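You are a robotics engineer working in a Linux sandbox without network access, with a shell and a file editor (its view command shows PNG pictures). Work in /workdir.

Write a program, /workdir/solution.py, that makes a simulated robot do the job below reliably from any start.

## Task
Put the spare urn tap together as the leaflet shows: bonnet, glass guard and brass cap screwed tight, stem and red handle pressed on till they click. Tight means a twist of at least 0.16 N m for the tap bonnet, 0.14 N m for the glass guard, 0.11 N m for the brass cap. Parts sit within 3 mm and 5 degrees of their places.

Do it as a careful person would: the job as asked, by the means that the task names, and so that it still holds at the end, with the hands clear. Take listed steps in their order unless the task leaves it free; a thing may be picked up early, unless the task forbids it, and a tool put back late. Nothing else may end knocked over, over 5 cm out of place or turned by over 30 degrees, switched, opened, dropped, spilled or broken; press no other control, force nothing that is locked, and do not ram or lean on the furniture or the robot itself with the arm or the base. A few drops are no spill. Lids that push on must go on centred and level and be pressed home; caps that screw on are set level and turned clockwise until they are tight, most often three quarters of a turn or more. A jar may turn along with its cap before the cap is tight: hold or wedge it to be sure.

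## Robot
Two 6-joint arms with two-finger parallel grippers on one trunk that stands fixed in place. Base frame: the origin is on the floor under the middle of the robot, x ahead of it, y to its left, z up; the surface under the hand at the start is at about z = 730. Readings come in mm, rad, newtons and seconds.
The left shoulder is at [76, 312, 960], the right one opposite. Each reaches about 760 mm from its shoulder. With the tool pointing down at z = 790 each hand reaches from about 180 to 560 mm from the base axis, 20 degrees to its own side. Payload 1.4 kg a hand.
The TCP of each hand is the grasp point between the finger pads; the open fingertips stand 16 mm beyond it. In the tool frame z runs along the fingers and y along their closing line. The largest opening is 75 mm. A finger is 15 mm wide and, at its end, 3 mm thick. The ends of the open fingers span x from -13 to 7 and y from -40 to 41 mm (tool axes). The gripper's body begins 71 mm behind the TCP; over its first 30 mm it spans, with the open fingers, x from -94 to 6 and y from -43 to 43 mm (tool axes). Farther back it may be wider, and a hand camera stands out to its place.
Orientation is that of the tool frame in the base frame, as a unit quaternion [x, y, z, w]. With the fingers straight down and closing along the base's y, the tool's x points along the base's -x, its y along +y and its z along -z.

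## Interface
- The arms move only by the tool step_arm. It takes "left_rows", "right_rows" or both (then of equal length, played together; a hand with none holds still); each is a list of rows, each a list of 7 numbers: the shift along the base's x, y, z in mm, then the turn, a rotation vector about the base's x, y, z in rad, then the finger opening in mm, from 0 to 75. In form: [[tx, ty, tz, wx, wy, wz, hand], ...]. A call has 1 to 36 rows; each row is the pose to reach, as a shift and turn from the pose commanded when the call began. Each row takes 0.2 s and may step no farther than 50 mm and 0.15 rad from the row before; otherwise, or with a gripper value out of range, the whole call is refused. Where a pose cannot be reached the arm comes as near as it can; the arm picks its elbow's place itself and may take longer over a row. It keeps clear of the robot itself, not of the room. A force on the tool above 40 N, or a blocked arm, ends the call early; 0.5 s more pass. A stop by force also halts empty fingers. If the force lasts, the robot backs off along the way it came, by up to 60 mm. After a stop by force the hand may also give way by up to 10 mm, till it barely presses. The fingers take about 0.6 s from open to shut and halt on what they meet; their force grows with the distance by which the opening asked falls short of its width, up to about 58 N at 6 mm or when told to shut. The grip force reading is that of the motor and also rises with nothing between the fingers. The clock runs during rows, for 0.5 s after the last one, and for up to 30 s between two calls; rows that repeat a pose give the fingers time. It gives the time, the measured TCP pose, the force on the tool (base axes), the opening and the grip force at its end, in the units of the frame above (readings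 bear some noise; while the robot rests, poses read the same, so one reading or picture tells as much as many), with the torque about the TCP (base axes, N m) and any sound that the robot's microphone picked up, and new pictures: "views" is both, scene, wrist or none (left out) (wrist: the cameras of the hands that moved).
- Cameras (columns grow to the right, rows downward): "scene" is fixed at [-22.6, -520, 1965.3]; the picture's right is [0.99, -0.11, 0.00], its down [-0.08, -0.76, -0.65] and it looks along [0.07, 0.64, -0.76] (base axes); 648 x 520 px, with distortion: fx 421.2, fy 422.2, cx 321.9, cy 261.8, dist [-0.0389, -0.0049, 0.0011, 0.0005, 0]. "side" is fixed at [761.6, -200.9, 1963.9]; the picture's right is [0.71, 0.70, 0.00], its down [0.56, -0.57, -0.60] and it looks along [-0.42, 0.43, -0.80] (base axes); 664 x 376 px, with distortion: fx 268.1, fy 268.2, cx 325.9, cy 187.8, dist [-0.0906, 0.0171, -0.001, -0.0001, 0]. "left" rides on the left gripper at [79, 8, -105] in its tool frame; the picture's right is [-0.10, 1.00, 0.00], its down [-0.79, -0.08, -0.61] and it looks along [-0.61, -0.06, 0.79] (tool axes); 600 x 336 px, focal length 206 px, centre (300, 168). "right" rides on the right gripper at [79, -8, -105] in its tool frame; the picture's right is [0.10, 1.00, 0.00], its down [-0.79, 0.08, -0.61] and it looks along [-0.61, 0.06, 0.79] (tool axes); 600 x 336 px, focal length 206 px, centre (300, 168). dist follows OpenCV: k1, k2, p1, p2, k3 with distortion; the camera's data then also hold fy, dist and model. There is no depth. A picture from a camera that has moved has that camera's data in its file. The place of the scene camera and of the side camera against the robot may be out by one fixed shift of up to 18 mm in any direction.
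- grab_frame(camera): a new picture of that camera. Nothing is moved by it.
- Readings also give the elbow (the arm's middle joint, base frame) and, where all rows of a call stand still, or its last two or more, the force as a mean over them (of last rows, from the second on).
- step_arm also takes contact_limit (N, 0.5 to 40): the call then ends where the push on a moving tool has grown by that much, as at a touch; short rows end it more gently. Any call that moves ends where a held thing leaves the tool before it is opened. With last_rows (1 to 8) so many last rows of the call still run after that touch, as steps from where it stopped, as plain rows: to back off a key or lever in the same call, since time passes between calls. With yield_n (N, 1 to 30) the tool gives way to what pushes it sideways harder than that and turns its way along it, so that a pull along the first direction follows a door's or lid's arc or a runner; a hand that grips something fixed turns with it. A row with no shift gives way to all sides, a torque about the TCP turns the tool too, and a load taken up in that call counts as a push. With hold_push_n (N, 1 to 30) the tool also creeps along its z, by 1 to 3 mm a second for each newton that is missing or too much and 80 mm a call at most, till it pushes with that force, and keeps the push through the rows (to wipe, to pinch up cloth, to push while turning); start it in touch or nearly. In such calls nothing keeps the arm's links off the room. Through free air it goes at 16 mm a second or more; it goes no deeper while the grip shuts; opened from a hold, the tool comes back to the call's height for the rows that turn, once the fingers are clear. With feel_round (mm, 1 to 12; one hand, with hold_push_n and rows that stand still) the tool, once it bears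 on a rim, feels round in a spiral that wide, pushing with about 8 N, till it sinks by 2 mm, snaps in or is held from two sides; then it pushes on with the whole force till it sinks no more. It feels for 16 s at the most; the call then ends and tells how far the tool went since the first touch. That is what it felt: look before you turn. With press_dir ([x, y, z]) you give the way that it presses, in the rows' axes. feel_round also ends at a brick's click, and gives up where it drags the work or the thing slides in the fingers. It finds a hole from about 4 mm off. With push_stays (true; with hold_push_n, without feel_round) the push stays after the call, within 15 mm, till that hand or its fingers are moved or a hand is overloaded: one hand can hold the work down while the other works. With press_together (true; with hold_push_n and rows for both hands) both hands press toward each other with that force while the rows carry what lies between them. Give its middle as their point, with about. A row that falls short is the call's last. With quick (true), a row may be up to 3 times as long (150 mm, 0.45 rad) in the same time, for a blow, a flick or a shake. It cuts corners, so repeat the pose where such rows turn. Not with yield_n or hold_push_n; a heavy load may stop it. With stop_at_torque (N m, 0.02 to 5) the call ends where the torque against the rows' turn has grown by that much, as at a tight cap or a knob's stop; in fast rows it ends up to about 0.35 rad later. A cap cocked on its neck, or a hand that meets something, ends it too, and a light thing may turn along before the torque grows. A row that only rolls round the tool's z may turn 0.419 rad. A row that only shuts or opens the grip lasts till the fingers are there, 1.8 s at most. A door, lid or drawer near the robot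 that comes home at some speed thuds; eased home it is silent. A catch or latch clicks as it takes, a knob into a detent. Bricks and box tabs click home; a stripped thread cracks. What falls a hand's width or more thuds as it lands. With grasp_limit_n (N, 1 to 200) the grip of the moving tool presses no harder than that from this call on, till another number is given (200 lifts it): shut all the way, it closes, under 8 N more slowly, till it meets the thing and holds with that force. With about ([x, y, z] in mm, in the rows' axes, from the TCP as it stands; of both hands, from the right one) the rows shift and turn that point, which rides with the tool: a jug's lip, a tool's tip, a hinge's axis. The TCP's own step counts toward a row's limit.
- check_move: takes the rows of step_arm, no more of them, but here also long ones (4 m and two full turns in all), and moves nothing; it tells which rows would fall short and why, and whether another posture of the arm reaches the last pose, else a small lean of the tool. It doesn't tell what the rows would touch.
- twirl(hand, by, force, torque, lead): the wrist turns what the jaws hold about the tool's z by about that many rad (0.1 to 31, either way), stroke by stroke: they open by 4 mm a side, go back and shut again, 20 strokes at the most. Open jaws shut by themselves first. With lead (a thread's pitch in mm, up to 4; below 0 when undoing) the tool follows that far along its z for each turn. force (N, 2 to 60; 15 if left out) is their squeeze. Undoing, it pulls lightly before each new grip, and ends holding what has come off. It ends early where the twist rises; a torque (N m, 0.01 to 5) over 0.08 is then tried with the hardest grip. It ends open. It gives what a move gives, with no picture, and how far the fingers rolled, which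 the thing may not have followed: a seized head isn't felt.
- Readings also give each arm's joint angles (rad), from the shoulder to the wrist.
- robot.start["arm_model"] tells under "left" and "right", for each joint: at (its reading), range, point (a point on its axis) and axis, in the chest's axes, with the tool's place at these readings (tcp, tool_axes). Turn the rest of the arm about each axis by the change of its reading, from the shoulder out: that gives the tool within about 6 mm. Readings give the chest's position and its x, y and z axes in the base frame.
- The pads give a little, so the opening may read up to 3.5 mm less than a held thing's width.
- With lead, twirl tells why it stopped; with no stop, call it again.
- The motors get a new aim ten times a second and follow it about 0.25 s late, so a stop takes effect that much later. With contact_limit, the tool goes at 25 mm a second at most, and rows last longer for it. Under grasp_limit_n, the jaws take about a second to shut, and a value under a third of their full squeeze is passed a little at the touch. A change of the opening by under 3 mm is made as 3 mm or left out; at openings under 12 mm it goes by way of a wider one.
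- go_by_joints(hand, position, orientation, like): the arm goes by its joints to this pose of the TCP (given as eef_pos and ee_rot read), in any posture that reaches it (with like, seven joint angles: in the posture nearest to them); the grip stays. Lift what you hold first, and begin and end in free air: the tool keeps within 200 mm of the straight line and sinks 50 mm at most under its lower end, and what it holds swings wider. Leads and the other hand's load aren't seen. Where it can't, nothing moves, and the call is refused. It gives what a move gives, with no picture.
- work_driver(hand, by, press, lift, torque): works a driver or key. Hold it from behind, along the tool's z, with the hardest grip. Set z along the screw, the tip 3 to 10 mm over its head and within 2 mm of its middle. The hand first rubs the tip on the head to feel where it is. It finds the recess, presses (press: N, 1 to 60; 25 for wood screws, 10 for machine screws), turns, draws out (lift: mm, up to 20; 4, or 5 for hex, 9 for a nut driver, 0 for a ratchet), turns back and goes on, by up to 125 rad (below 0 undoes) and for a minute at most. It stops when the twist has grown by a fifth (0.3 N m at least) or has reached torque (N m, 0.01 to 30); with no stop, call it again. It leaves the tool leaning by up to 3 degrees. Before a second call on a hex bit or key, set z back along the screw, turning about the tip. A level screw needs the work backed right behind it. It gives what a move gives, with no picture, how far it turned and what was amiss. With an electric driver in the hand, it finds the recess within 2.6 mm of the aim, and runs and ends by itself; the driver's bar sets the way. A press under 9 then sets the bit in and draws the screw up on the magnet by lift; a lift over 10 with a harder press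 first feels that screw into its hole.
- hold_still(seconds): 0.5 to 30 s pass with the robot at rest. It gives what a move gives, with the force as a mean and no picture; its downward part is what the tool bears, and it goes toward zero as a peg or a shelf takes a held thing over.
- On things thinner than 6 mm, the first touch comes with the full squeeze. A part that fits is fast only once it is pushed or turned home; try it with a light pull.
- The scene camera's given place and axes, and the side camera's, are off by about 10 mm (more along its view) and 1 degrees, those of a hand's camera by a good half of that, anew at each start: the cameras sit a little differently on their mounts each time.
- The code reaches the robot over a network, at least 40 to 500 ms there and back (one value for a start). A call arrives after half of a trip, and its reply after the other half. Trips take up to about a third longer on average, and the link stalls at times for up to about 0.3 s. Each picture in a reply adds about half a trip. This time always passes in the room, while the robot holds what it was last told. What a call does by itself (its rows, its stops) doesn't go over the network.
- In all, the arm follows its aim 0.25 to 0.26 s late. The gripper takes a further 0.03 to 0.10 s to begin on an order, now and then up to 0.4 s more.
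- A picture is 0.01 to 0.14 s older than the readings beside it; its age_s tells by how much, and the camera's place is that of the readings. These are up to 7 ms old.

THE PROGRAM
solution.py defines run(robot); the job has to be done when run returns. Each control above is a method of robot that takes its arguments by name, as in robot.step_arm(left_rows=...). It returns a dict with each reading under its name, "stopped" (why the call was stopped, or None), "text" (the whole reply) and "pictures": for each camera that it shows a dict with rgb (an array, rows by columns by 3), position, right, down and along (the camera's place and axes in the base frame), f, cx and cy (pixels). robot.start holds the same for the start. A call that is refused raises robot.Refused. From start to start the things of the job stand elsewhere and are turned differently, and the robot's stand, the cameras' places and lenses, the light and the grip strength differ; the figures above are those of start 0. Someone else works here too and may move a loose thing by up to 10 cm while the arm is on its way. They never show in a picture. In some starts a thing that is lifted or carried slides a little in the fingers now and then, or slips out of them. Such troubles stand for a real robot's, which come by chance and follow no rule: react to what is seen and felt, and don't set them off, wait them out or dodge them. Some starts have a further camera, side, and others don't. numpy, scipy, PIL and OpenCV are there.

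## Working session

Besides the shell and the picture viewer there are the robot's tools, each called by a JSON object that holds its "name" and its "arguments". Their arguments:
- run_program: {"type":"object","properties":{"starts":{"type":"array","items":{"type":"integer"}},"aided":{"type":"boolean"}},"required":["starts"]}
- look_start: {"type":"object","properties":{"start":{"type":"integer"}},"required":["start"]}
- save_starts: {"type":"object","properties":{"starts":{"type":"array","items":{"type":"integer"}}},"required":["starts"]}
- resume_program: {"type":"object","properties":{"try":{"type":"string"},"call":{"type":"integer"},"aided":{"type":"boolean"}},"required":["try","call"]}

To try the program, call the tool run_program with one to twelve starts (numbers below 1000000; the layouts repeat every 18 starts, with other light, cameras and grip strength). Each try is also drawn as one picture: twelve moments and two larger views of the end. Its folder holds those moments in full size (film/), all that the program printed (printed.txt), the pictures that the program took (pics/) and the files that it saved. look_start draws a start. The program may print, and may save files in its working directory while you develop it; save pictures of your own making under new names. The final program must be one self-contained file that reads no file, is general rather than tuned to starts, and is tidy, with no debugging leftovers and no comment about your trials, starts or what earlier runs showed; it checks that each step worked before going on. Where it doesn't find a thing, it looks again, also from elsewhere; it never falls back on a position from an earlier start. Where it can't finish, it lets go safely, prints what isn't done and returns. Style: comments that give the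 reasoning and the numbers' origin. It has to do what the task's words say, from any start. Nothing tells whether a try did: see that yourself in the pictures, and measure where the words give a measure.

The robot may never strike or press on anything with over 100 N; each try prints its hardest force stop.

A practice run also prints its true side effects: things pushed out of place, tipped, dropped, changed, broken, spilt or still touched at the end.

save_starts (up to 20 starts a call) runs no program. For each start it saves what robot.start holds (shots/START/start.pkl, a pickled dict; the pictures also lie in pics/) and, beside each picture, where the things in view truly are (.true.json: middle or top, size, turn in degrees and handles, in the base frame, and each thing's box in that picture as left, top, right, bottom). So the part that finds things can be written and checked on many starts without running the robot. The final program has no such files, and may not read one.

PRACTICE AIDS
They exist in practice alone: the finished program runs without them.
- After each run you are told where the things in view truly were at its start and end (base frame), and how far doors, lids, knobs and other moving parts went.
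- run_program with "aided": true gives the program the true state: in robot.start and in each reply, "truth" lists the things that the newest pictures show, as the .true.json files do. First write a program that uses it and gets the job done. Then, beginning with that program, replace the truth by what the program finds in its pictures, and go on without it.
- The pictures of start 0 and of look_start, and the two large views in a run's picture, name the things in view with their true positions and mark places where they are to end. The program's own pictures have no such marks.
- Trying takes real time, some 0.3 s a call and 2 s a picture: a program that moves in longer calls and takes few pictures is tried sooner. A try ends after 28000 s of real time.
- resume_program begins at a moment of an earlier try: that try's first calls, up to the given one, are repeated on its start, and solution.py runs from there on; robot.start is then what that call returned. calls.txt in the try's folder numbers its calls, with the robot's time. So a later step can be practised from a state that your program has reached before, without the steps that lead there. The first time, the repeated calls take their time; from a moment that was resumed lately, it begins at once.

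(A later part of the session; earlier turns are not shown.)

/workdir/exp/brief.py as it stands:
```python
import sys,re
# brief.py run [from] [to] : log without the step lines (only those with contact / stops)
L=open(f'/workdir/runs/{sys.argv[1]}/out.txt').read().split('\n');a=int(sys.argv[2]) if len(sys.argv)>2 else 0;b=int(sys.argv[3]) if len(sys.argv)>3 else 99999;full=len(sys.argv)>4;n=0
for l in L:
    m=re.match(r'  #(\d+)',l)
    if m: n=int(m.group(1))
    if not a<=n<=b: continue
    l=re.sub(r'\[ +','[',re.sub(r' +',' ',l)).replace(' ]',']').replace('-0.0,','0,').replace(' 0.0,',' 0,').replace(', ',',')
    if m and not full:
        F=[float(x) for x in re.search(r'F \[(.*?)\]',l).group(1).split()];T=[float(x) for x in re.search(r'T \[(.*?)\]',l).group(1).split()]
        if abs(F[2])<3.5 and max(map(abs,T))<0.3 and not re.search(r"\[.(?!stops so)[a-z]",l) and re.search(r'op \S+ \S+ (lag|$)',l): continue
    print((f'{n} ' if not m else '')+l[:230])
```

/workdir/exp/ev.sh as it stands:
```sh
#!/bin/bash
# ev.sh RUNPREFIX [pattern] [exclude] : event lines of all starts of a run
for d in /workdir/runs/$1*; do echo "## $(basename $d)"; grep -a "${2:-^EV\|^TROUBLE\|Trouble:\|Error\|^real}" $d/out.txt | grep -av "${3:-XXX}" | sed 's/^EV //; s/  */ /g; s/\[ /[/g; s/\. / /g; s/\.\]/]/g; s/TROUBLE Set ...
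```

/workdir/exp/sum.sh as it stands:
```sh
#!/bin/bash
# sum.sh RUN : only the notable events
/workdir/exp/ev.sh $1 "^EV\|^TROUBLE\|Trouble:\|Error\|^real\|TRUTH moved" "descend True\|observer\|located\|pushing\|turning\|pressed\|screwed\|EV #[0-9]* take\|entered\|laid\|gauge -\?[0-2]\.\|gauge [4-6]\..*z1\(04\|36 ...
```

{"name": "run_program", "arguments": {"starts": [12,16,17,2,7,14], "aided": true}}

```text
start 12: the program ran to its end; ended at 1069 s after 705 calls; force stops 0; side effects: tap bush is still touched; picture: runs/026_start12/film.png
truly, at the start (base frame, mm): tap service stand middle [512.0, 83.0, 776.0], turned -109.0 degrees; silicone seat middle [662.0, 372.0, 752.0], turned -83.0 degrees; tap spring middle [508.0, 248.0, 746.0], turned 2.0 degrees; rubber bush middle [588.0, -219.0, 745.0], turned 80.0 degrees; sight glass tube middle [523.0, -190.0, 783.0], turned -90.0 degrees; tap stem middle [576.0, 196.0, 737.0], turned 130.0 degrees; tap bonnet middle [549.0, 321.0, 758.0], turned 64.0 degrees; red tap handle middle [499.0, 214.0, 743.0], turned 37.0 degrees; glass guard middle [661.0, -140.0, 750.0], turned 120.0 degrees; brass cap middle [604.0, -171.0, 746.0], turned 167.0 degrees; first tap parts board middle [568.0, 300.0, 740.0], turned -90.0 degrees
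truly, at the end (base frame, mm): tap service stand middle [512.0, 83.0, 776.0], turned -109.0 degrees; rubber bush middle [589.0, -219.0, 776.0], turned 83.0 degrees; sight glass tube middle [524.0, -190.0, 783.0], turned -90.0 degrees; tap bonnet middle [476.0, 95.0, 828.0], turned 36.0 degrees; red tap handle middle [476.0, 96.0, 877.0], turned 70.0 degrees; glass guard middle [287.0, 172.0, 744.0], turned -177.0 degrees; brass cap middle [603.0, -171.0, 746.0], turned 168.0 degrees; second tap parts board middle [569.0, -150.0, 744.0], turned -90.0 degrees; first tap parts board middle [568.0, 300.0, 740.0], turned -90.0 degrees

start 16: the program ran to its end; ended at 1743 s after 1199 calls; force stops 0; side effects: none; picture: runs/026_start16/film.png
truly, at the start (base frame, mm): tap service stand middle [514.0, 47.0, 776.0], turned -119.0 degrees; silicone seat middle [520.0, 179.0, 752.0], turned 172.0 degrees; tap spring middle [548.0, 263.0, 746.0], turned -58.0 degrees; rubber bush middle [487.0, -175.0, 745.0], turned 92.0 degrees; sight glass tube middle [473.0, -240.0, 783.0], turned -90.0 degrees; tap stem middle [436.0, 208.0, 745.0], turned -81.0 degrees; tap bonnet middle [603.0, 213.0, 758.0], turned 12.0 degrees; red tap handle middle [530.0, 299.0, 745.0], turned 127.0 degrees; glass guard middle [607.0, -195.0, 751.0], turned -94.0 degrees; brass cap middle [422.0, -280.0, 743.0], turned 34.0 degrees; first tap parts board middle [518.0, 250.0, 740.0], turned -90.0 degrees; second tap parts board middle [518.0, -200.0, 744.0], turned -90.0 degrees
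truly, at the end (base frame, mm): tap service stand middle [514.0, 47.0, 776.0], turned -119.0 degrees; silicone seat middle [482.0, 65.0, 810.0], turned 169.0 degrees; sight glass tube middle [529.0, 38.0, 862.0], turned -69.0 degrees; tap bonnet middle [481.0, 65.0, 828.0], turned -9.0 degrees; red tap handle middle [482.0, 65.0, 877.0], turned 61.0 degrees; glass guard middle [528.0, 39.0, 860.0], turned -147.0 degrees; brass cap middle [528.0, 39.0, 906.0], turned 141.0 degrees; first tap parts board middle [518.0, 250.0, 740.0], turned -90.0 degrees; second tap parts board middle [518.0, -200.0, 744.0], turned -90.0 degrees

start 17: the program ran to its end; ended at 1673 s after 1216 calls; force stops 0; side effects: none; picture: runs/026_start17/film.png
truly, at the start (base frame, mm): tap service stand middle [540.0, -18.0, 776.0], turned -179.0 degrees; silicone seat middle [566.0, 146.0, 752.0], turned -139.0 degrees; tap spring middle [543.0, 238.0, 746.0], turned -96.0 degrees; rubber bush middle [503.0, -241.0, 745.0], turned 28.0 degrees; sight glass tube middle [523.0, -290.0, 783.0], turned -90.0 degrees; tap stem middle [641.0, 175.0, 745.0], turned -64.0 degrees; tap bonnet middle [476.0, 188.0, 758.0], turned -44.0 degrees; red tap handle middle [584.0, 285.0, 743.0], turned 118.0 degrees; glass guard middle [617.0, -413.0, 744.0], turned 112.0 degrees; brass cap middle [534.0, -176.0, 746.0], turned 79.0 degrees; second tap parts board middle [568.0, -250.0, 744.0], turned -90.0 degrees; first tap parts board middle [568.0, 200.0, 740.0], turned -90.0 degrees
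truly, at the end (base frame, mm): tap service stand middle [539.0, -17.0, 776.0], turned -178.0 degrees; silicone seat middle [538.0, 21.0, 810.0], turned -147.0 degrees; rubber bush middle [540.0, -33.0, 821.0], turned 80.0 degrees; sight glass tube middle [539.0, -33.0, 862.0], turned -55.0 degrees; tap bonnet middle [538.0, 21.0, 828.0], turned -68.0 degrees; red tap handle middle [538.0, 21.0, 877.0], turned -178.0 degrees; glass guard middle [540.0, -33.0, 860.0], turned -169.0 degrees; brass cap middle [540.0, -33.0, 906.0], turned 111.0 degrees; second tap parts board middle [568.0, -250.0, 744.0], turned -90.0 degrees; first tap parts board middle [571.0, 199.0, 740.0], turned -90.0 degrees

start 2: the program ran to its end; ended at 453 s after 133 calls; force stops 0; side effects: none; picture: runs/026_start2/film.png
truly, at the start (base frame, mm): tap service stand middle [511.0, -40.0, 776.0], turned -180.0 degrees; silicone seat middle [648.0, 185.0, 740.0], turned -92.0 degrees; tap spring middle [439.0, 235.0, 746.0], turned -30.0 degrees; rubber bush middle [586.0, -255.0, 745.0], turned 91.0 degrees; sight glass tube middle [473.0, -290.0, 783.0], turned -90.0 degrees; tap stem middle [623.0, 232.0, 741.0], turned -56.0 degrees; tap bonnet middle [545.0, 146.0, 758.0], turned 8.0 degrees; red tap handle middle [411.0, 126.0, 743.0], turned -122.0 degrees; glass guard middle [512.0, -340.0, 748.0], turned -77.0 degrees; brass cap middle [620.0, -181.0, 744.0], turned 165.0 degrees; first tap parts board middle [518.0, 200.0, 740.0], turned -90.0 degrees; second tap parts board middle [518.0, -250.0, 744.0], turned -90.0 degrees
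truly, at the end (base frame, mm): tap service stand middle [511.0, -40.0, 776.0], turned -180.0 degrees; silicone seat middle [648.0, 185.0, 740.0], turned -92.0 degrees; tap spring middle [439.0, 235.0, 746.0], turned -30.0 degrees; rubber bush middle [586.0, -255.0, 745.0], turned 91.0 degrees; sight glass tube middle [473.0, -290.0, 783.0], turned -90.0 degrees; tap stem middle [623.0, 232.0, 741.0], turned -56.0 degrees; tap bonnet middle [545.0, 146.0, 758.0], turned 8.0 degrees; red tap handle middle [411.0, 126.0, 743.0], turned -122.0 degrees; glass guard middle [512.0, -340.0, 748.0], turned -77.0 degrees; brass cap middle [620.0, -181.0, 744.0], turned 165.0 degrees; second tap parts board middle [518.0, -250.0, 744.0], turned -90.0 degrees; first tap parts board middle [518.0, 200.0, 740.0], turned -90.0 degrees

start 7: the program ran to its end; ended at 1907 s after 1230 calls; force stops 0; side effects: none; picture: runs/026_start7/film.png
truly, at the start (base frame, mm): tap service stand middle [553.0, 37.0, 776.0], turned 54.0 degrees; silicone seat middle [561.0, 148.0, 741.0], turned 177.0 degrees; tap spring middle [509.0, 292.0, 746.0], turned -76.0 degrees; rubber bush middle [463.0, -194.0, 745.0], turned 134.0 degrees; sight glass tube middle [473.0, -240.0, 783.0], turned -90.0 degrees; tap stem middle [555.0, 293.0, 745.0], turned 150.0 degrees; tap bonnet middle [403.0, 190.0, 754.0], turned -145.0 degrees; red tap handle middle [487.0, 336.0, 743.0], turned -169.0 degrees; glass guard middle [535.0, -145.0, 750.0], turned -153.0 degrees; brass cap middle [593.0, -184.0, 746.0], turned -77.0 degrees; first tap parts board middle [518.0, 250.0, 740.0], turned -90.0 degrees; second tap parts board middle [518.0, -200.0, 744.0], turned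 -90.0 degrees
truly, at the end (base frame, mm): tap service stand middle [553.0, 37.0, 776.0], turned 54.0 degrees; silicone seat middle [584.0, 14.0, 810.0], turned -74.0 degrees; sight glass tube middle [540.0, 46.0, 862.0], turned -69.0 degrees; tap stem middle [584.0, 14.0, 835.0], turned -134.0 degrees; tap bonnet middle [584.0, 14.0, 828.0], turned 168.0 degrees; red tap handle middle [584.0, 14.0, 877.0], turned 54.0 degrees; glass guard middle [540.0, 46.0, 860.0], turned 140.0 degrees; brass cap middle [540.0, 46.0, 906.0], turned -45.0 degrees; first tap parts board middle [518.0, 249.0, 740.0], turned -90.0 degrees; second tap parts board middle [518.0, -200.0, 744.0], turned -90.0 degrees

start 14: the program ran to its end; ended at 1791 s after 1276 calls; force stops 0; side effects: none; picture: runs/026_start14/film.png
truly, at the start (base frame, mm): tap service stand middle [535.0, -2.0, 776.0], turned -146.0 degrees; silicone seat middle [464.0, 353.0, 740.0], turned -3.0 degrees; tap spring middle [488.0, 290.0, 746.0], turned -155.0 degrees; rubber bush middle [526.0, -210.0, 745.0], turned 88.0 degrees; sight glass tube middle [473.0, -240.0, 783.0], turned -90.0 degrees; tap stem middle [528.0, 312.0, 745.0], turned 64.0 degrees; tap bonnet middle [631.0, 309.0, 755.0], turned -102.0 degrees; red tap handle middle [525.0, 207.0, 745.0], turned -87.0 degrees; glass guard middle [520.0, -269.0, 750.0], turned -162.0 degrees; brass cap middle [410.0, -135.0, 744.0], turned 101.0 degrees; first tap parts board middle [518.0, 250.0, 740.0], turned -90.0 degrees
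truly, at the end (base frame, mm): tap service stand middle [535.0, -2.0, 776.0], turned -146.0 degrees; sight glass tube middle [544.0, -16.0, 862.0], turned -65.0 degrees; tap bonnet middle [514.0, 29.0, 828.0], turned -130.0 degrees; red tap handle middle [514.0, 29.0, 877.0], turned 34.0 degrees; glass guard middle [544.0, -16.0, 860.0], turned -168.0 degrees; brass cap middle [544.0, -16.0, 906.0], turned 156.0 degrees; first tap parts board middle [518.0, 248.0, 740.0], turned -90.0 degrees; second tap parts board middle [518.0, -200.0, 744.0], turned -90.0 degrees
```

```bash
cd /workdir; exp/sum.sh 026 | cut -c1-100 | head -120
```

```text
## 026_start12
= sea ste
 TRUTH moved tap stem [294.0, -1.0, 738.0] [298.0, 0.0, 737.0] tilt 96
= spr bon han asi bus
      7 !! the right arm has no free way.
TROUBLE Giving up: the right arm has no free way Not fitted: bush, tube, guard, cap.
TROUBLE While clearing away: the right arm has no free way.
real 1433 cpu 341 MB 326
## 026_start14
= sea ste spr bon han
!! the handle slipped out of the hand.
= asi bus tub gua
#936 gauge 6.2 true(-0,-0,z137 yaw-21 tilt0)
= cap
real 2194 cpu 346 MB 323
## 026_start16
= sea ste spr bon han asi
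 TRUTH moved glass guard [303.0, -173.0, 745.0] [295.0, -172.0, 744.0] tilt 92
= bus tub gua cap
real 2104 cpu 367 MB 325
## 026_start17
= sea
#92 descend False h96.9 gate97.3 until89.7
= ste spr bon han asi bus tub gua
 TRUTH moved glass guard [617.0, -413.0, 744.0] [619.0, -417.0, 744.0] tilt 92
 TRUTH moved glass guard [619.0, -417.0, 744.0] [621.0, -421.0, 744.0] tilt 92
 TRUTH moved glass guard [302.0, 171.0, 745.0] [306.0, 170.0, 744.0] tilt 92
#871 gauge 5.4 true(-0,-0,z137 yaw25 tilt0)
= cap
real 2003 cpu 324 MB 324
## 026_start2
= sea
!! the fingers missed the seat.
!! no hand can take the seat where it lies.
      5 !! the seat is not where it was.
TROUBLE Giving up: the seat is not where it was Not fitted: seat, stem, spring, bonnet, handle, bush
real 722 cpu 237 MB 326
## 026_start7
= sea ste spr bon han asi bus tub gua cap
real 2259 cpu 337 MB 324
```

```bash
cd /workdir; python3 exp/brief.py 026_start12 684 710 full | cut -c1-170 | tail -32;  python3 exp/brief.py 026_start2 38 133 | cut -c1-150 | head -60
```

```text
685 EV #686 located [593. -221. 745.] [-0.7 -1.2 -1.4] tilt1:0 z15
685 EV #686 take r a45 [3. 0. 18.] w20 cost3.8
 #687 t1024 step r (9,[-4.7,-14.9,-3.1,0.2,-0.1,-0.8,27.6]) p [571.3 -231. 798.3] F [4.6 -0.1 -1.4] T [0.01 0.04 0.04] op 27.8 0.0 lag [-0.9 2.6 -4.1 0.2 0.2 0.1]
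687  sight r bush sup0.88 seen0.79 moved [0.6 -0.7 0.3 -0.1 -0.1 -0.3] err [-0.1 -1.9 -1.1] tilt1:0 z15
 #689 t1025 step r (3,[7.3,4.4,-23.3,0,0,0,27.6]) p [579. -227.6 777.3] F [1. -1.3 1.8] T [0. 0.06 0.04] op 27.8 0.1 lag [-0.5 1.6 -1.8 0.1 -0.3 -0.]
689  sight r bush sup0.83 seen0.72 moved [-0.4 0.3 -0.2 -0.5 0.4 -0.] err [-0.3 -1.8 -1.3] tilt0:0 z15
 #691 t1026 step r (1,[1.0,1.3,-4.5,0,0,0,27.6]) p [579.7 -226.2 772.7] F [-5.2 0. 1.8] T [-0.01 -0.03 0.03] op 27.8 0.0 lag [-0.8 1.8 -1.9 0.1 -0.3 -0.2]
 #692 t1027 step r (1,[1.3,1.0,-4.3,0,0,0,27.6]) p [581.9 -225.4 768.6] F [-4. 0.7 1.4] T [0. -0.02 0.03] op 27.8 0.0 lag [0. 1.5 -1.8 0.3 -0.2 -0.4]
 #693 t1028 step r (1,[0.1,1.4,-4.6,0,0,0,27.6]) p [580.5 -223.5 763.] F [-2.3 -0.3 2.2] T [0.02 0.02 0.] op 27.8 0.1 lag [-1.5 2.1 -2.8 0.3 0.1 -0.6]
 #694 t1029 step r (1,[1.6,-0.6,1.1,0,0,0,27.6]) p [583.8 -223.4 765.1] F [-3.3 0.2 0.7] T [0.04 -0.03 -0.02] op 27.8 0.0 lag [0.2 2.8 -1.8 0.2 -0.1 -0.7]
 #695 t1030 step r (1,[-1.7,-0.8,-1.0,0,0,0,27.6]) p [581.2 -225.3 762.7] F [1.1 -0.3 0.7] T [0. 0.01 -0.05] op 27.8 0.1 lag [-0.7 1.7 -3.2 0.3 -0.1 -0.7]
695  sight r bush sup0.79 seen0.81 moved [0.6 -0.9 0. -0.3 0.5 0.2] err [0.3 -2.6 -1.2] tilt0:0 z15
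 #697 t1031 step r (1,[1.1,0.4,-1.3,0,0,0,27.6]) p [582.3 -224.1 761.7] F [-0.7 0.1 0.9] T [0.05 0. 0.03] op 27.8 0.0 lag [-0.7 2.6 -2.9 0.1 -0.1 -0.7]
 #698 t1032 step r (1,[1.0,-0.5,-1.6,0,0,0,27.6]) p [584.5 -225.2 760.1] F [-3.7 -0.3 0.2] T [0.01 -0.01 0.] op 27.8 0.1 lag [0.5 1.9 -2.8 -0. -0.1 -0.7]
 #699 t1032 step r (1,[-0.1,1.0,-1.3,0,0,0,27.6]) p [584.2 -224.2 760.2] F [-1.6 0.1 0.9] T [0. 0. -0.01] op 27.8 0.0 lag [0.3 2. -1.4 -0. -0.2 -0.7]
 #700 t1033 step r (1,[0.2,-0.1,-1.4,0,0,0,27.6]) p [582.4 -223.8 758.6] F [0.4 -0.4 0.7] T [0.01 0.02 -0.01] op 27.8 0.0 lag [-1.7 2.4 -1.6 0. -0.1 -0.6]
 #701 t1034 step r (1,[2.0,-0.5,0.2,0,0,0,27.6]) p [585.3 -224.2 758.9] F [-3.9 1. 1.3] T [0.06 -0.02 -0.01] op 27.8 0.2 lag [-0.8 2.5 -1.5 0. -0.2 -0.6]
 #702 t1036 step r (1,[0.0,0,0,0,0,0,0.0]) {'grasp_limit_n': 10} p [584.5 -224.7 758.2] F [-1.3 -1.3 1.9] T [-0.03 0.05 0.02] op 15.2 6.8 lag [-1.6 2. -2.2 0.2 0.1 -0.5]
 #703 t1037 step r (5,[-1.6,2.0,32.7,0,0,0,0.0]) p [583.9 -223.4 788.6] F [4.8 -0.1 -2.8] T [-0.01 -0.03 0.03] op 15.2 7.1 lag [-0.6 1.4 -4.5 0. -0.2 -0.2]
703  sight r bush sup0.40 seen0.65 moved [0.2 0.1 0.3 -0. -0. 0.] err [0.2 -1.7 -1.2] tilt0:0 z45
703 TROUBLE Setback: the right arm has no free way.
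703 TROUBLE Setback: the right arm has no free way.
703 TROUBLE Setback: the right arm has no free way.
703 TROUBLE Setback: the right arm has no free way.
703 TROUBLE Setback: the right arm has no free way.
703 TROUBLE Setback: the right arm has no free way.
703 TROUBLE Setback: the right arm has no free way.
703 TROUBLE Giving up: the right arm has no free way. Not fitted: bush,tube,guard,cap.
 #705 t1068 step l (3,[-0.2,-0.3,0,0,0,0,26.0]) p [265.3 378.4 928.] F [2.1 -0.1 1.4] T [0.03 0.04 0.03] op 26.3 0.1 lag [-1.5 -0.1 0.8 0.4 0.6 0.7]
705 TROUBLE While clearing away: the right arm has no free way.
705 real 1433 cpu 341 MB 326
705 
48 [('seat','[88. 160.8 -1.3] tilt87:90 z10'),('stem','[1.2 2.3 -2.7] tilt74:76 z11'),('spring','[-1.4 1.4 3.1] tilt174:0 z16'),('bonnet','[-0.1 0.9 -
48 CHECKPOINT survey call 48
48 EV ===== seat
52  sight l seat sup0.43 seen1.00 moved [-0.1 0. -0. -0.4 0.1 -1.] err [82.6 157.6 1.9] tilt106:90 z10
52  sight l seat sup0.50 seen1.00 moved [0.1 0. -0.2 -0.8 -0.6 0.8] err [83. 157.5 1.7] tilt105:90 z10
55  sight l seat sup0.44 seen1.00 moved [-0.2 -0.4 0.1 0.5 0.2 -0.6] err [82.1 155.8 2.5] tilt75:90 z10
55  sight l seat sup0.42 seen1.00 moved [-0.2 0.1 0.1 -0.4 -0.5 0.2] err [81.9 155.8 2.6] tilt76:90 z10
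55  sight l seat sup0.40 seen1.00 moved [0.1 0.1 -0. -0.2 -0.1 -0.] err [82.3 156. 2.6] tilt76:90 z10
57  sight l seat sup0.45 seen1.00 moved [-0.2 -0.2 0.1 0.6 0.2 -0.7] err [82.4 156.1 2.5] tilt75:90 z10
57  sight l seat sup0.44 seen1.00 moved [0. 0. -0.1 -0.4 -0.1 0.3] err [82.5 156.1 2.5] tilt76:90 z10
57  sight l seat sup0.38 seen1.00 moved [0.2 0.1 -0.1 -0.1 0.2 0.2] err [82.8 156.2 2.4] tilt76:90 z10
57  sight l seat sup0.41 seen1.00 moved [-0. 0. 0.1 -0.4 -0.1 -0.5] err [82.8 156.2 2.5] tilt76:90 z10
57 EV #58 located [731. 341. 743.] [82.8 156.2 2.5] tilt76:90 z10
57 EV #58 take l a52 [6. 0. 19.] w21 cost4.7
60  sight l seat sup0.24 seen0.96 moved [-0.2 0. -0. 0.1 0.1 -2.] err [82.5 156.3 2.5] tilt76:90 z10
62  sight l seat sup0.29 seen0.94 moved [-0.1 0. -0.1 -1.1 -0.1 -0.4] err [82.5 156.4 2.4] tilt77:90 z10
66  sight l seat sup0.25 seen0.87 moved [0.3 -0.1 0.2 -0.5 -0.8 -0.7] err [82.8 156.3 2.6] tilt78:90 z10
 #68 t169 step l (1,[0.4,-0.2,-2.1,0,0,0,28.9]) p [713. 356. 775.7] F [-7.5 -1.9 3.6] T [0.02 -0.01 0.03] op 28.8 1.1 lag [2.4 0.4 6.9 0.2 -1. -0.4]
73 TROUBLE Setback: the fingers missed the seat.
78  sight l seat sup0.36 seen1.00 moved [0.2 0.3 0. 0.8 0.1 -0.5] err [86.2 157. 2.] tilt107:90 z10
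78  sight l seat sup0.50 seen1.00 moved [0.1 -0.1 -0.2 -1.4 -0.9 1.] err [86.4 156.8 1.8] tilt105:90 z10
81  sight l seat sup0.24 seen1.00 moved [-0. 0. -0.3 0.3 0.4 -0.7] err [86.2 161.9 1.6] tilt94:90 z10
81  sight l seat sup0.38 seen1.00 moved [1.2 -0.6 -1.1 0.1 0.2 -0.6] err [87.5 161.2 0.6] tilt94:90 z10
81  sight l seat sup0.45 seen1.00 moved [-0.4 -0.1 1. -0.5 0.4 -0.] err [87. 161.2 1.5] tilt94:90 z10
83  sight l seat sup0.23 seen1.00 moved [-1.2 0.1 -1.2 1.6 0.5 -2.] err [94.5 153.1 -2.8] tilt93:90 z10
83  sight l seat sup0.23 seen1.00 moved [-0.4 0.1 -0.4 0.7 0.1 -0.2] err [94.1 153.2 -3.2] tilt94:90 z10
83  sight l seat sup0.38 seen1.00 moved [0.1 0.1 0.6 0.3 -0.6 -0.1] err [94.2 153.3 -2.7] tilt94:90 z10
83  sight l seat sup0.41 seen1.00 moved [0.1 0.1 0.3 0.1 -0.1 0.2] err [94.3 153.4 -2.4] tilt94:90 z10
83 EV #84 located [743. 338. 738.] [94.3 153.4 -2.4] tilt94:90 z10
83 TROUBLE Setback: no hand can take the seat where it lies.
87  sight l seat sup0.31 seen1.00 moved [-0.4 0.3 -0.8 -0.5 -0.3 0.2] err [90.4 164.1 -2.7] tilt96:90 z10
87  sight l seat sup0.36 seen1.00 moved [0.5 -0.3 0.2 0.3 1.1 0.] err [91. 163.7 -2.5] tilt95:90 z10
89  sight l seat sup0.48 seen1.00 moved [0.7 0.2 0.9 -1.4 1.4 1.1] err [85. 155.8 3.2] tilt109:90 z10
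89  sight l seat sup0.35 seen1.00 moved [0.3 -0. -0.5 0. -0.1 -0.4] err [85.3 155.8 2.7] tilt109:90 z10
89  sight l seat sup0.26 seen1.00 moved [-0.2 0. 0.2 -0.4 0.3 -0.6] err [85. 155.8 2.9] tilt110:90 z10
89 EV #90 located [733. 340. 743.] [85. 155.8 2.9] tilt110:90 z10
89 EV #90 take l a113 [-3. 0. 14.] w21 cost13.3
91  sight l seat sup0.16 seen0.91 BAD moved [0. 0. 0. 0. 0. 0.] err [85. 155.8 2.9] tilt110:90 z10
91  sight l seat sup0.19 seen0.93 BAD moved [0. 0. 0. 0. 0. 0.] err [85. 155.8 2.9] tilt110:90 z10
93 TROUBLE Setback: the seat is not where it was.
98  sight l seat sup0.45 seen1.00 moved [0.2 -0.1 0.3 -0.4 0.2 0.4] err [85. 155. 3.6] tilt113:90 z10
98  sight l seat sup0.37 seen1.00 moved [-0.3 0.1 -0. 0.3 -0.1 -0.2] err [84.7 155. 3.6] tilt113:90 z10
98 EV #99 located [733. 339. 744.] [84.7 155. 3.6] tilt113:90 z10
98 EV #99 take l a128 [-3. 0. 15.] w21 cost12.9
100  sight l seat sup0.13 seen0.95 BAD moved [0. 0. 0. 0. 0. 0.] err [84.7 155. 3.6] tilt113:90 z10
100  sight l seat sup0.18 seen0.92 BAD moved [0. 0. 0. 0. 0. 0.] err [84.7 155. 3.6] tilt113:90 z10
102 TROUBLE Setback: the seat is not where it was.
107  sight l seat sup0.40 seen1.00 moved [-0.1 -0.2 -0.3 -0.6 0.7 0.3] err [84.8 154.9 3.1] tilt114:90 z10
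107  sight l seat sup0.39 seen1.00 moved [-0.2 0.2 0.4 -0. -0.4 0.1] err [84.5 155.1 3.5] tilt113:90 z10
107 EV #108 located [733. 339. 744.] [84.5 155.1 3.5] tilt113:90 z10
107 EV #108 take l a128 [-3. 0. 15.] w21 cost12.9
109  sight l seat sup0.20 seen0.95 moved [-0.5 0.5 0.6 -0.3 0.4 0.] err [83.9 155.6 4.] tilt114:90 z10
111  sight l seat sup0.11 seen0.86 BAD moved [0. 0. 0. 0. 0. 0.] err [83.9 155.6 4.] tilt114:90 z10
111  sight l seat sup0.17 seen0.84 BAD moved [0. 0. 0. 0. 0. 0.] err [83.9 155.6 4.] tilt114:90 z10
113 TROUBLE Setback: the seat is not where it was.
118  sight l seat sup0.40 seen1.00 moved [-0.1 -0.1 -0.3 -0.7 0.9 0.3] err [85. 155.2 2.7] tilt112:90 z10
118  sight l seat sup0.36 seen1.00 moved [0.1 -0. 0.1 -0. -0.3 0.1] err [85. 155.2 2.8] tilt112:90 z10
118 EV #119 located [733. 339. 743.] [85. 155.2 2.8] tilt112:90 z10
118 EV #119 take l a120 [-3. 0. 14.] w21 cost13.0
120  sight l seat sup0.13 seen0.94 BAD moved [0. 0. 0. 0. 0. 0.] err [85. 155.2 2.8] tilt112:90 z10
```

```bash
cd /workdir && wc -l src/*.py && cat src/a_geom.py src/b_shapes.py
```

```text
   179 src/a_geom.py
    95 src/b_shapes.py
   338 src/c_vision.py
   100 src/d_kinematics.py
   115 src/e_world.py
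   276 src/f_arm.py
   272 src/g_bench.py
   283 src/h_plan.py
   197 src/i_find.py
    97 src/j_handle.py
   124 src/k_fit.py
   121 src/l_finish.py
    82 src/m_job.py
    24 src/z_main.py
  2303 total
import os

os.environ.setdefault("OMP_NUM_THREADS", "1")  # the arrays are small; threads only slow them

from contextlib import suppress
from copy import copy
from functools import cached_property, lru_cache
from itertools import islice, product, takewhile

import cv2
import numpy as np
from scipy.linalg import block_diag
from scipy.spatial import ConvexHull
from scipy.spatial.transform import Rotation

# ----------------------------------------------------------------------------------------------
# Geometry. Lengths are in mm. A pose is a 4x4 matrix; a twist is a shift and a rotation vector
# in base axes, about the origin of the pose that it moves.
# ----------------------------------------------------------------------------------------------
DEG = np.pi / 180
X, Y, Z = np.eye(3)
norm = np.linalg.norm


def unit(v):
    return v / max(norm(v), 1e-12)


def turn(vector):
    return cv2.Rodrigues(np.asarray(vector, float))[0]


def turn_of(matrix):
    return Rotation.from_matrix(matrix[:3, :3]).as_rotvec()


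def angle(a, b):
    return np.arctan2(norm(np.cross(a, b)), np.dot(a, b))


def wrap(a, period=2 * np.pi):
    return (a + period / 2) % period - period / 2


def heading(v):
    return np.arctan2(v[1], v[0])


def swing(a, b):
    """The shortest rotation that takes direction a to direction b."""
    axis = np.cross(a, b)
    if norm(axis) < 1e-9:
        axis = np.cross(a, X if abs(a[0]) < 0.9 else Y)
    return turn(unit(axis) * angle(a, b))


def pose(place=(0, 0, 0), axes=np.eye(3)):
    T = np.eye(4)
    T[:3, :3], T[:3, 3] = axes, place
    return T


FLIP = pose(axes=turn(np.pi * X))


def inv(T):
    return pose(-T[:3, :3].T @ T[:3, 3], T[:3, :3].T)


def carry(T, points):
    return np.asarray(points, float) @ T[:3, :3].T + T[:3, 3]


def moved(T, twist):
    return pose(T[:3, 3] + twist[:3], turn(twist[3:]) @ T[:3, :3])


def shifted(T, shift):
    return pose(T[:3, 3] + shift, T[:3, :3])


def turned_about(T, point, rotation):
    return pose(point + rotation @ (T[:3, 3] - point), rotation @ T[:3, :3])


def twist_to(A, B):
    """The twist that takes pose A to pose B."""
    return np.r_[B[:3, 3] - A[:3, 3], turn_of(B[:3, :3] @ A[:3, :3].T)]


def lever(offset):
    """Restates a twist about a point that lies at offset from its present one."""
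    M = np.eye(6)
    M[:3, 3:] = np.cross(np.eye(3), offset).T
    return M


def spread(shift, rotation, axes=np.eye(3)):
    """Six twists, as columns: one standard deviation (mm, degrees) along and about the axes."""
    return np.kron(np.eye(2), axes) * np.r_[np.ones(3) * shift, np.ones(3) * rotation * DEG]


def box(xs, ys, zs):
    return np.array([(x, y, z) for x in xs for y in ys for z in zs], float)


def lathe(profile, at=(0, 0), sides=28):
    """Corners of a convex turned solid, from (height, radius) pairs."""
    a = np.arange(sides) * 2 * np.pi / sides
    grow = 2 / (1 + np.cos(np.pi / sides))  # the polygon straddles the circle
    return np.vstack([np.c_[at[0] + r * grow * np.cos(a), at[1] + r * grow * np.sin(a), 0 * a + z]
                      for z, r in profile])


class Shape:
    """A thing's form as a union of convex solids, each given as (material, corners).

    mouths are the rims of holes in its ends, as (z, radius)."""

    def __init__(self, solids, mouths=()):
        self.solids, self.mouths = solids, mouths
        self.materials = sorted({material for material, _ in solids})
        self.corners = np.vstack([corners for _, corners in solids])
        self.radius = norm(self.corners, axis=1).max()
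        planes, ends, faces, kinds, owners = [], [], [], [], []
        for number, (material, corners) in enumerate(solids):
            hull = ConvexHull(corners)
            planes.append(np.unique(hull.equations.round(5), axis=0))
            for k in range(3):
                first, second = hull.equations[:, :3], hull.equations[hull.neighbors[:, k], :3]
                real = (hull.neighbors[:, k] > np.arange(len(first))) & (
                    (first * second).sum(1) < 1 - 1e-7)
                ends.append(corners[np.delete(hull.simplices, k, axis=1)[real]])
                faces.append(np.stack([first[real], second[real]], 1))
                kinds += [self.materials.index(material)] * real.sum()
                owners += [number] * real.sum()
        self.planes = np.vstack(planes).astype(np.float32)
        self.first_plane = np.cumsum([0] + [len(p) for p in planes[:-1]])
        faces = np.vstack(faces)
        sharp = (faces[:, 0] * faces[:, 1]).sum(1) < np.cos(55 * DEG)
        for z, radius in mouths:
            ring = lathe([(z, radius)])
            ends.append(np.stack([ring, np.roll(ring, 1, 0)], 1))
            faces = np.vstack([faces, np.tile(np.sign(z) * Z, (len(ring), 2, 1))])
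            sharp = np.r_[sharp, np.ones(len(ring), bool)]
            kinds += kinds[-1:] * len(ring)
            owners += [owners[-1] + 1] * len(ring)
        self.ends, self.faces, self.sharp = np.vstack(ends), faces, sharp
        self.kinds, self.owners = np.array(kinds), np.array(owners)

    def first_hit(self, eye, points):
        """How far along the way from the eye to each point the shape is met (1: at the point)."""
        gap = -(self.planes[:, :3] @ eye.astype(np.float32) + self.planes[:, 3])
        rate = self.planes[:, :3] @ (points - eye).astype(np.float32).T
        reach = gap[:, None] / np.where(rate == 0, np.float32(1e-9), rate)
        enter = np.maximum.reduceat(np.where(rate < 0, reach, 0), self.first_plane)
        leave = np.minimum.reduceat(np.where(rate < 0, np.inf, reach), self.first_plane)
        return np.where(enter < leave, enter, np.inf).min(0)

    def distance(self, points):
        """A lower bound of each point's distance from the shape; negative inside it."""
        height = self.planes[:, :3] @ points.astype(np.float32).T + self.planes[:, 3:]
        return np.maximum.reduceat(height, self.first_plane).min(0)

    @cached_property
    def hull(self):
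        return self.corners[ConvexHull(self.corners).vertices]

    @cached_property
    def skin(self):
        """Points on the shape's surface, about 4 mm apart."""
        points = []
        for _, corners in self.solids:
            for a, b, c in corners[ConvexHull(corners).simplices]:
                steps = int(max(norm(b - a), norm(c - a), norm(c - b)) / 3) + 2
                u, v = np.mgrid[0:1:steps * 1j, 0:1:steps * 1j].reshape(2, -1, 1)
                points.append((a + u * (b - a) + v * (c - a))[(u + v)[:, 0] < 1.001])
        points = np.vstack(points)
        return points[np.unique((points / 4).round(), axis=0, return_index=True)[1]]
# ----------------------------------------------------------------------------------------------
# The shapes of the gripper and of the things of the job, measured in hand camera pictures
# ----------------------------------------------------------------------------------------------
TABLE = 730.0

# Sections of a finger, tip first: z, front x, back x, and the y beyond half the opening of its
# front inner, front outer and back edge.
FINGER = [(16, 4.4, -5.9, 0.1, 2.7, 0.1), (11, 4.6, -11.4, 0.3, 3.6, 0.0),
          (-11.2, 5.3, -30.6, 0.9, 7.0, 0.8), (-22, 5.6, -40.2, 2.0, 11.1, 1.5),
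          (-40, 6.2, -55.6, 4.0, 18.0, 2.4), (-53.6, 6.7, -78, 5.5, 23.0, 3.8),
          (-62.3, 6.9, -92, 6.0, 23.1, 6.0)]


def finger_solids(opening):
    solids = []
    for side in (1, -1):
        sections = [np.array([(x, side * (opening / 2 + y), z) for x, y in
                              ((front, inner), (front, outer), (back, rear), (back, rear + 1.2))])
                    for z, front, back, inner, outer, rear in FINGER]
        solids += [("finger", np.vstack(pair)) for pair in zip(sections, sections[1:])]
    carriage = box((-10, 6.5), (opening / 2 - 34.5, opening / 2 + 22), (-69.3, -63.6))
    return solids + [("finger", carriage)]


PALM = ("finger", box((-94, 10), (-62, 62), (-101, -69)))


@lru_cache(maxsize=32)
def gripper(opening):
    """What a hand's own camera sees of it."""
    return Shape(finger_solids(opening) + [PALM])


@lru_cache(maxsize=32)
def bulk(opening):
    """All of a hand that could touch something: fingers, body, wrist motors and camera. What is
    far from the fingertips is some 8 mm oversize, as its place is less sure."""
    return Shape(finger_solids(opening) + [
        ("finger", box((-102, 14), (-52, 52), (-108, -58))),
        ("finger", box((-12, 12), (-opening / 2 - 28, opening / 2 + 28), (-100, -58))),
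        ("finger", lathe([(-215, 44), (-101, 44)], (-44, 0), sides=8)),
        ("finger", box((0, 79), (-14, 14), (-125, -95))),
        ("finger", box((57, 101), (-30, 30), (-130, -92)))])


def along_y(corners, height):
    return corners[:, [0, 2, 1]] + height * Z


# The stand's origin is on the table under the middle of its plate; its wall is toward +y.
TAP_NECK = np.array([0, -34.9, 87.3])
GLASS_NECK = np.array([0, 19.2, 91.4])
STAND = Shape([
    ("green", box((-69.8, 69.8), (-60.7, 60.7), (0.8, 14.2))),
    ("green", box((-29.4, 29.4), (45.6, 52.6), (13, 78.6))),
    ("brass", along_y(lathe([(38.2, 13.5), (60, 13.5)], sides=16), 57.3)),
    ("chrome", along_y(lathe([(-35, 8.7), (67.1, 8.7)], sides=16), 57.3)),
    ("chrome", lathe([(49.3, 13.6), (76, 13.6)], TAP_NECK)),
    ("chrome", lathe([(75, 12.7), (87.2, 12.7)], TAP_NECK)),
    ("chrome", lathe([(71, 15.2), (81, 15.2)], GLASS_NECK)),
    ("chrome", lathe([(80, 11.4), (91.3, 11.4)], GLASS_NECK))])
BOARD_TOP = 8.0
BOARD = ("blue", box((-99.8, 99.8), (-79.8, 79.8), (0.2, BOARD_TOP - 0.2)))
TUBE_CUP = np.array([-45, -40, BOARD_TOP])


def peg(x, y, radius, top):
    return "blue", lathe([(BOARD_TOP - 1, radius), (top, radius)], (x, y), sides=12)


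BOARDS = [Shape([BOARD, peg(-55, 40, 9, 20), peg(0, -5, 3.7, 14), peg(55, 40, 3.7, 14)]),
          Shape([BOARD, peg(*TUBE_CUP[:2], 10.5, 28)])]


def rounded(x, y, low, high, r):
    ball = [r * unit(np.array(way)) for way in product((-1, 0, 1), repeat=3) if any(way)]
    return (box((r - x, x - r), (r - y, y - r), (low + r, high - r))[:, None] + ball).reshape(-1, 3)


# Each part's origin is at its middle, and its z points up once it is fitted.
PARTS = {
    "seat": Shape([("white", lathe([(-14.1, 6.2), (-9.7, 10.5), (14.1, 10.5)]))], [(14.1, 4.3)]),
    "stem": Shape([("black", lathe([(-28.1, 3.8), (28.1, 3.8)], sides=16)),
                   ("black", lathe([(-10.9, 7.65), (-7.6, 7.65)]))]),
    "spring": Shape([("chrome", lathe([(-7.9, 6.5), (7.9, 6.5)]))]),
    "bonnet": Shape([("black", lathe([(-19.9, 17.6), (-0.5, 17.6), (4.8, 12.8)])),
                     ("black", lathe([(4, 12.55), (17.7, 11.8), (19.9, 10)]))],
                    [(19.9, 4.5), (-19.9, 13.5)]),
    "handle": Shape([("red", lathe([(-27.9, 7.75), (-11, 7.75)])),
                     ("red", rounded(8.7, 4.8, -11.3, 27.9, 3.5))], [(-27.9, 4.2)]),
    "bush": Shape([("orange", lathe([(-6.8, 9.6), (6.8, 9.8)]))], [(6.8, 7), (-6.8, 3.7)]),
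    "tube": Shape([("glass", lathe([(-45, 6.5), (45, 6.5)]))]),
    "guard": Shape([("chrome", lathe([(-48.3, 15.5), (-34.5, 15.5), (-31, 12.5)])),
                    ("chrome", lathe([(-32, 12.5), (38, 12.5), (48.3, 12)]))]),
    "cap": Shape([("brass", lathe([(-8, 15.7), (5.8, 15.7), (8, 14.7)]))], [(-8, 12.5)])}
```

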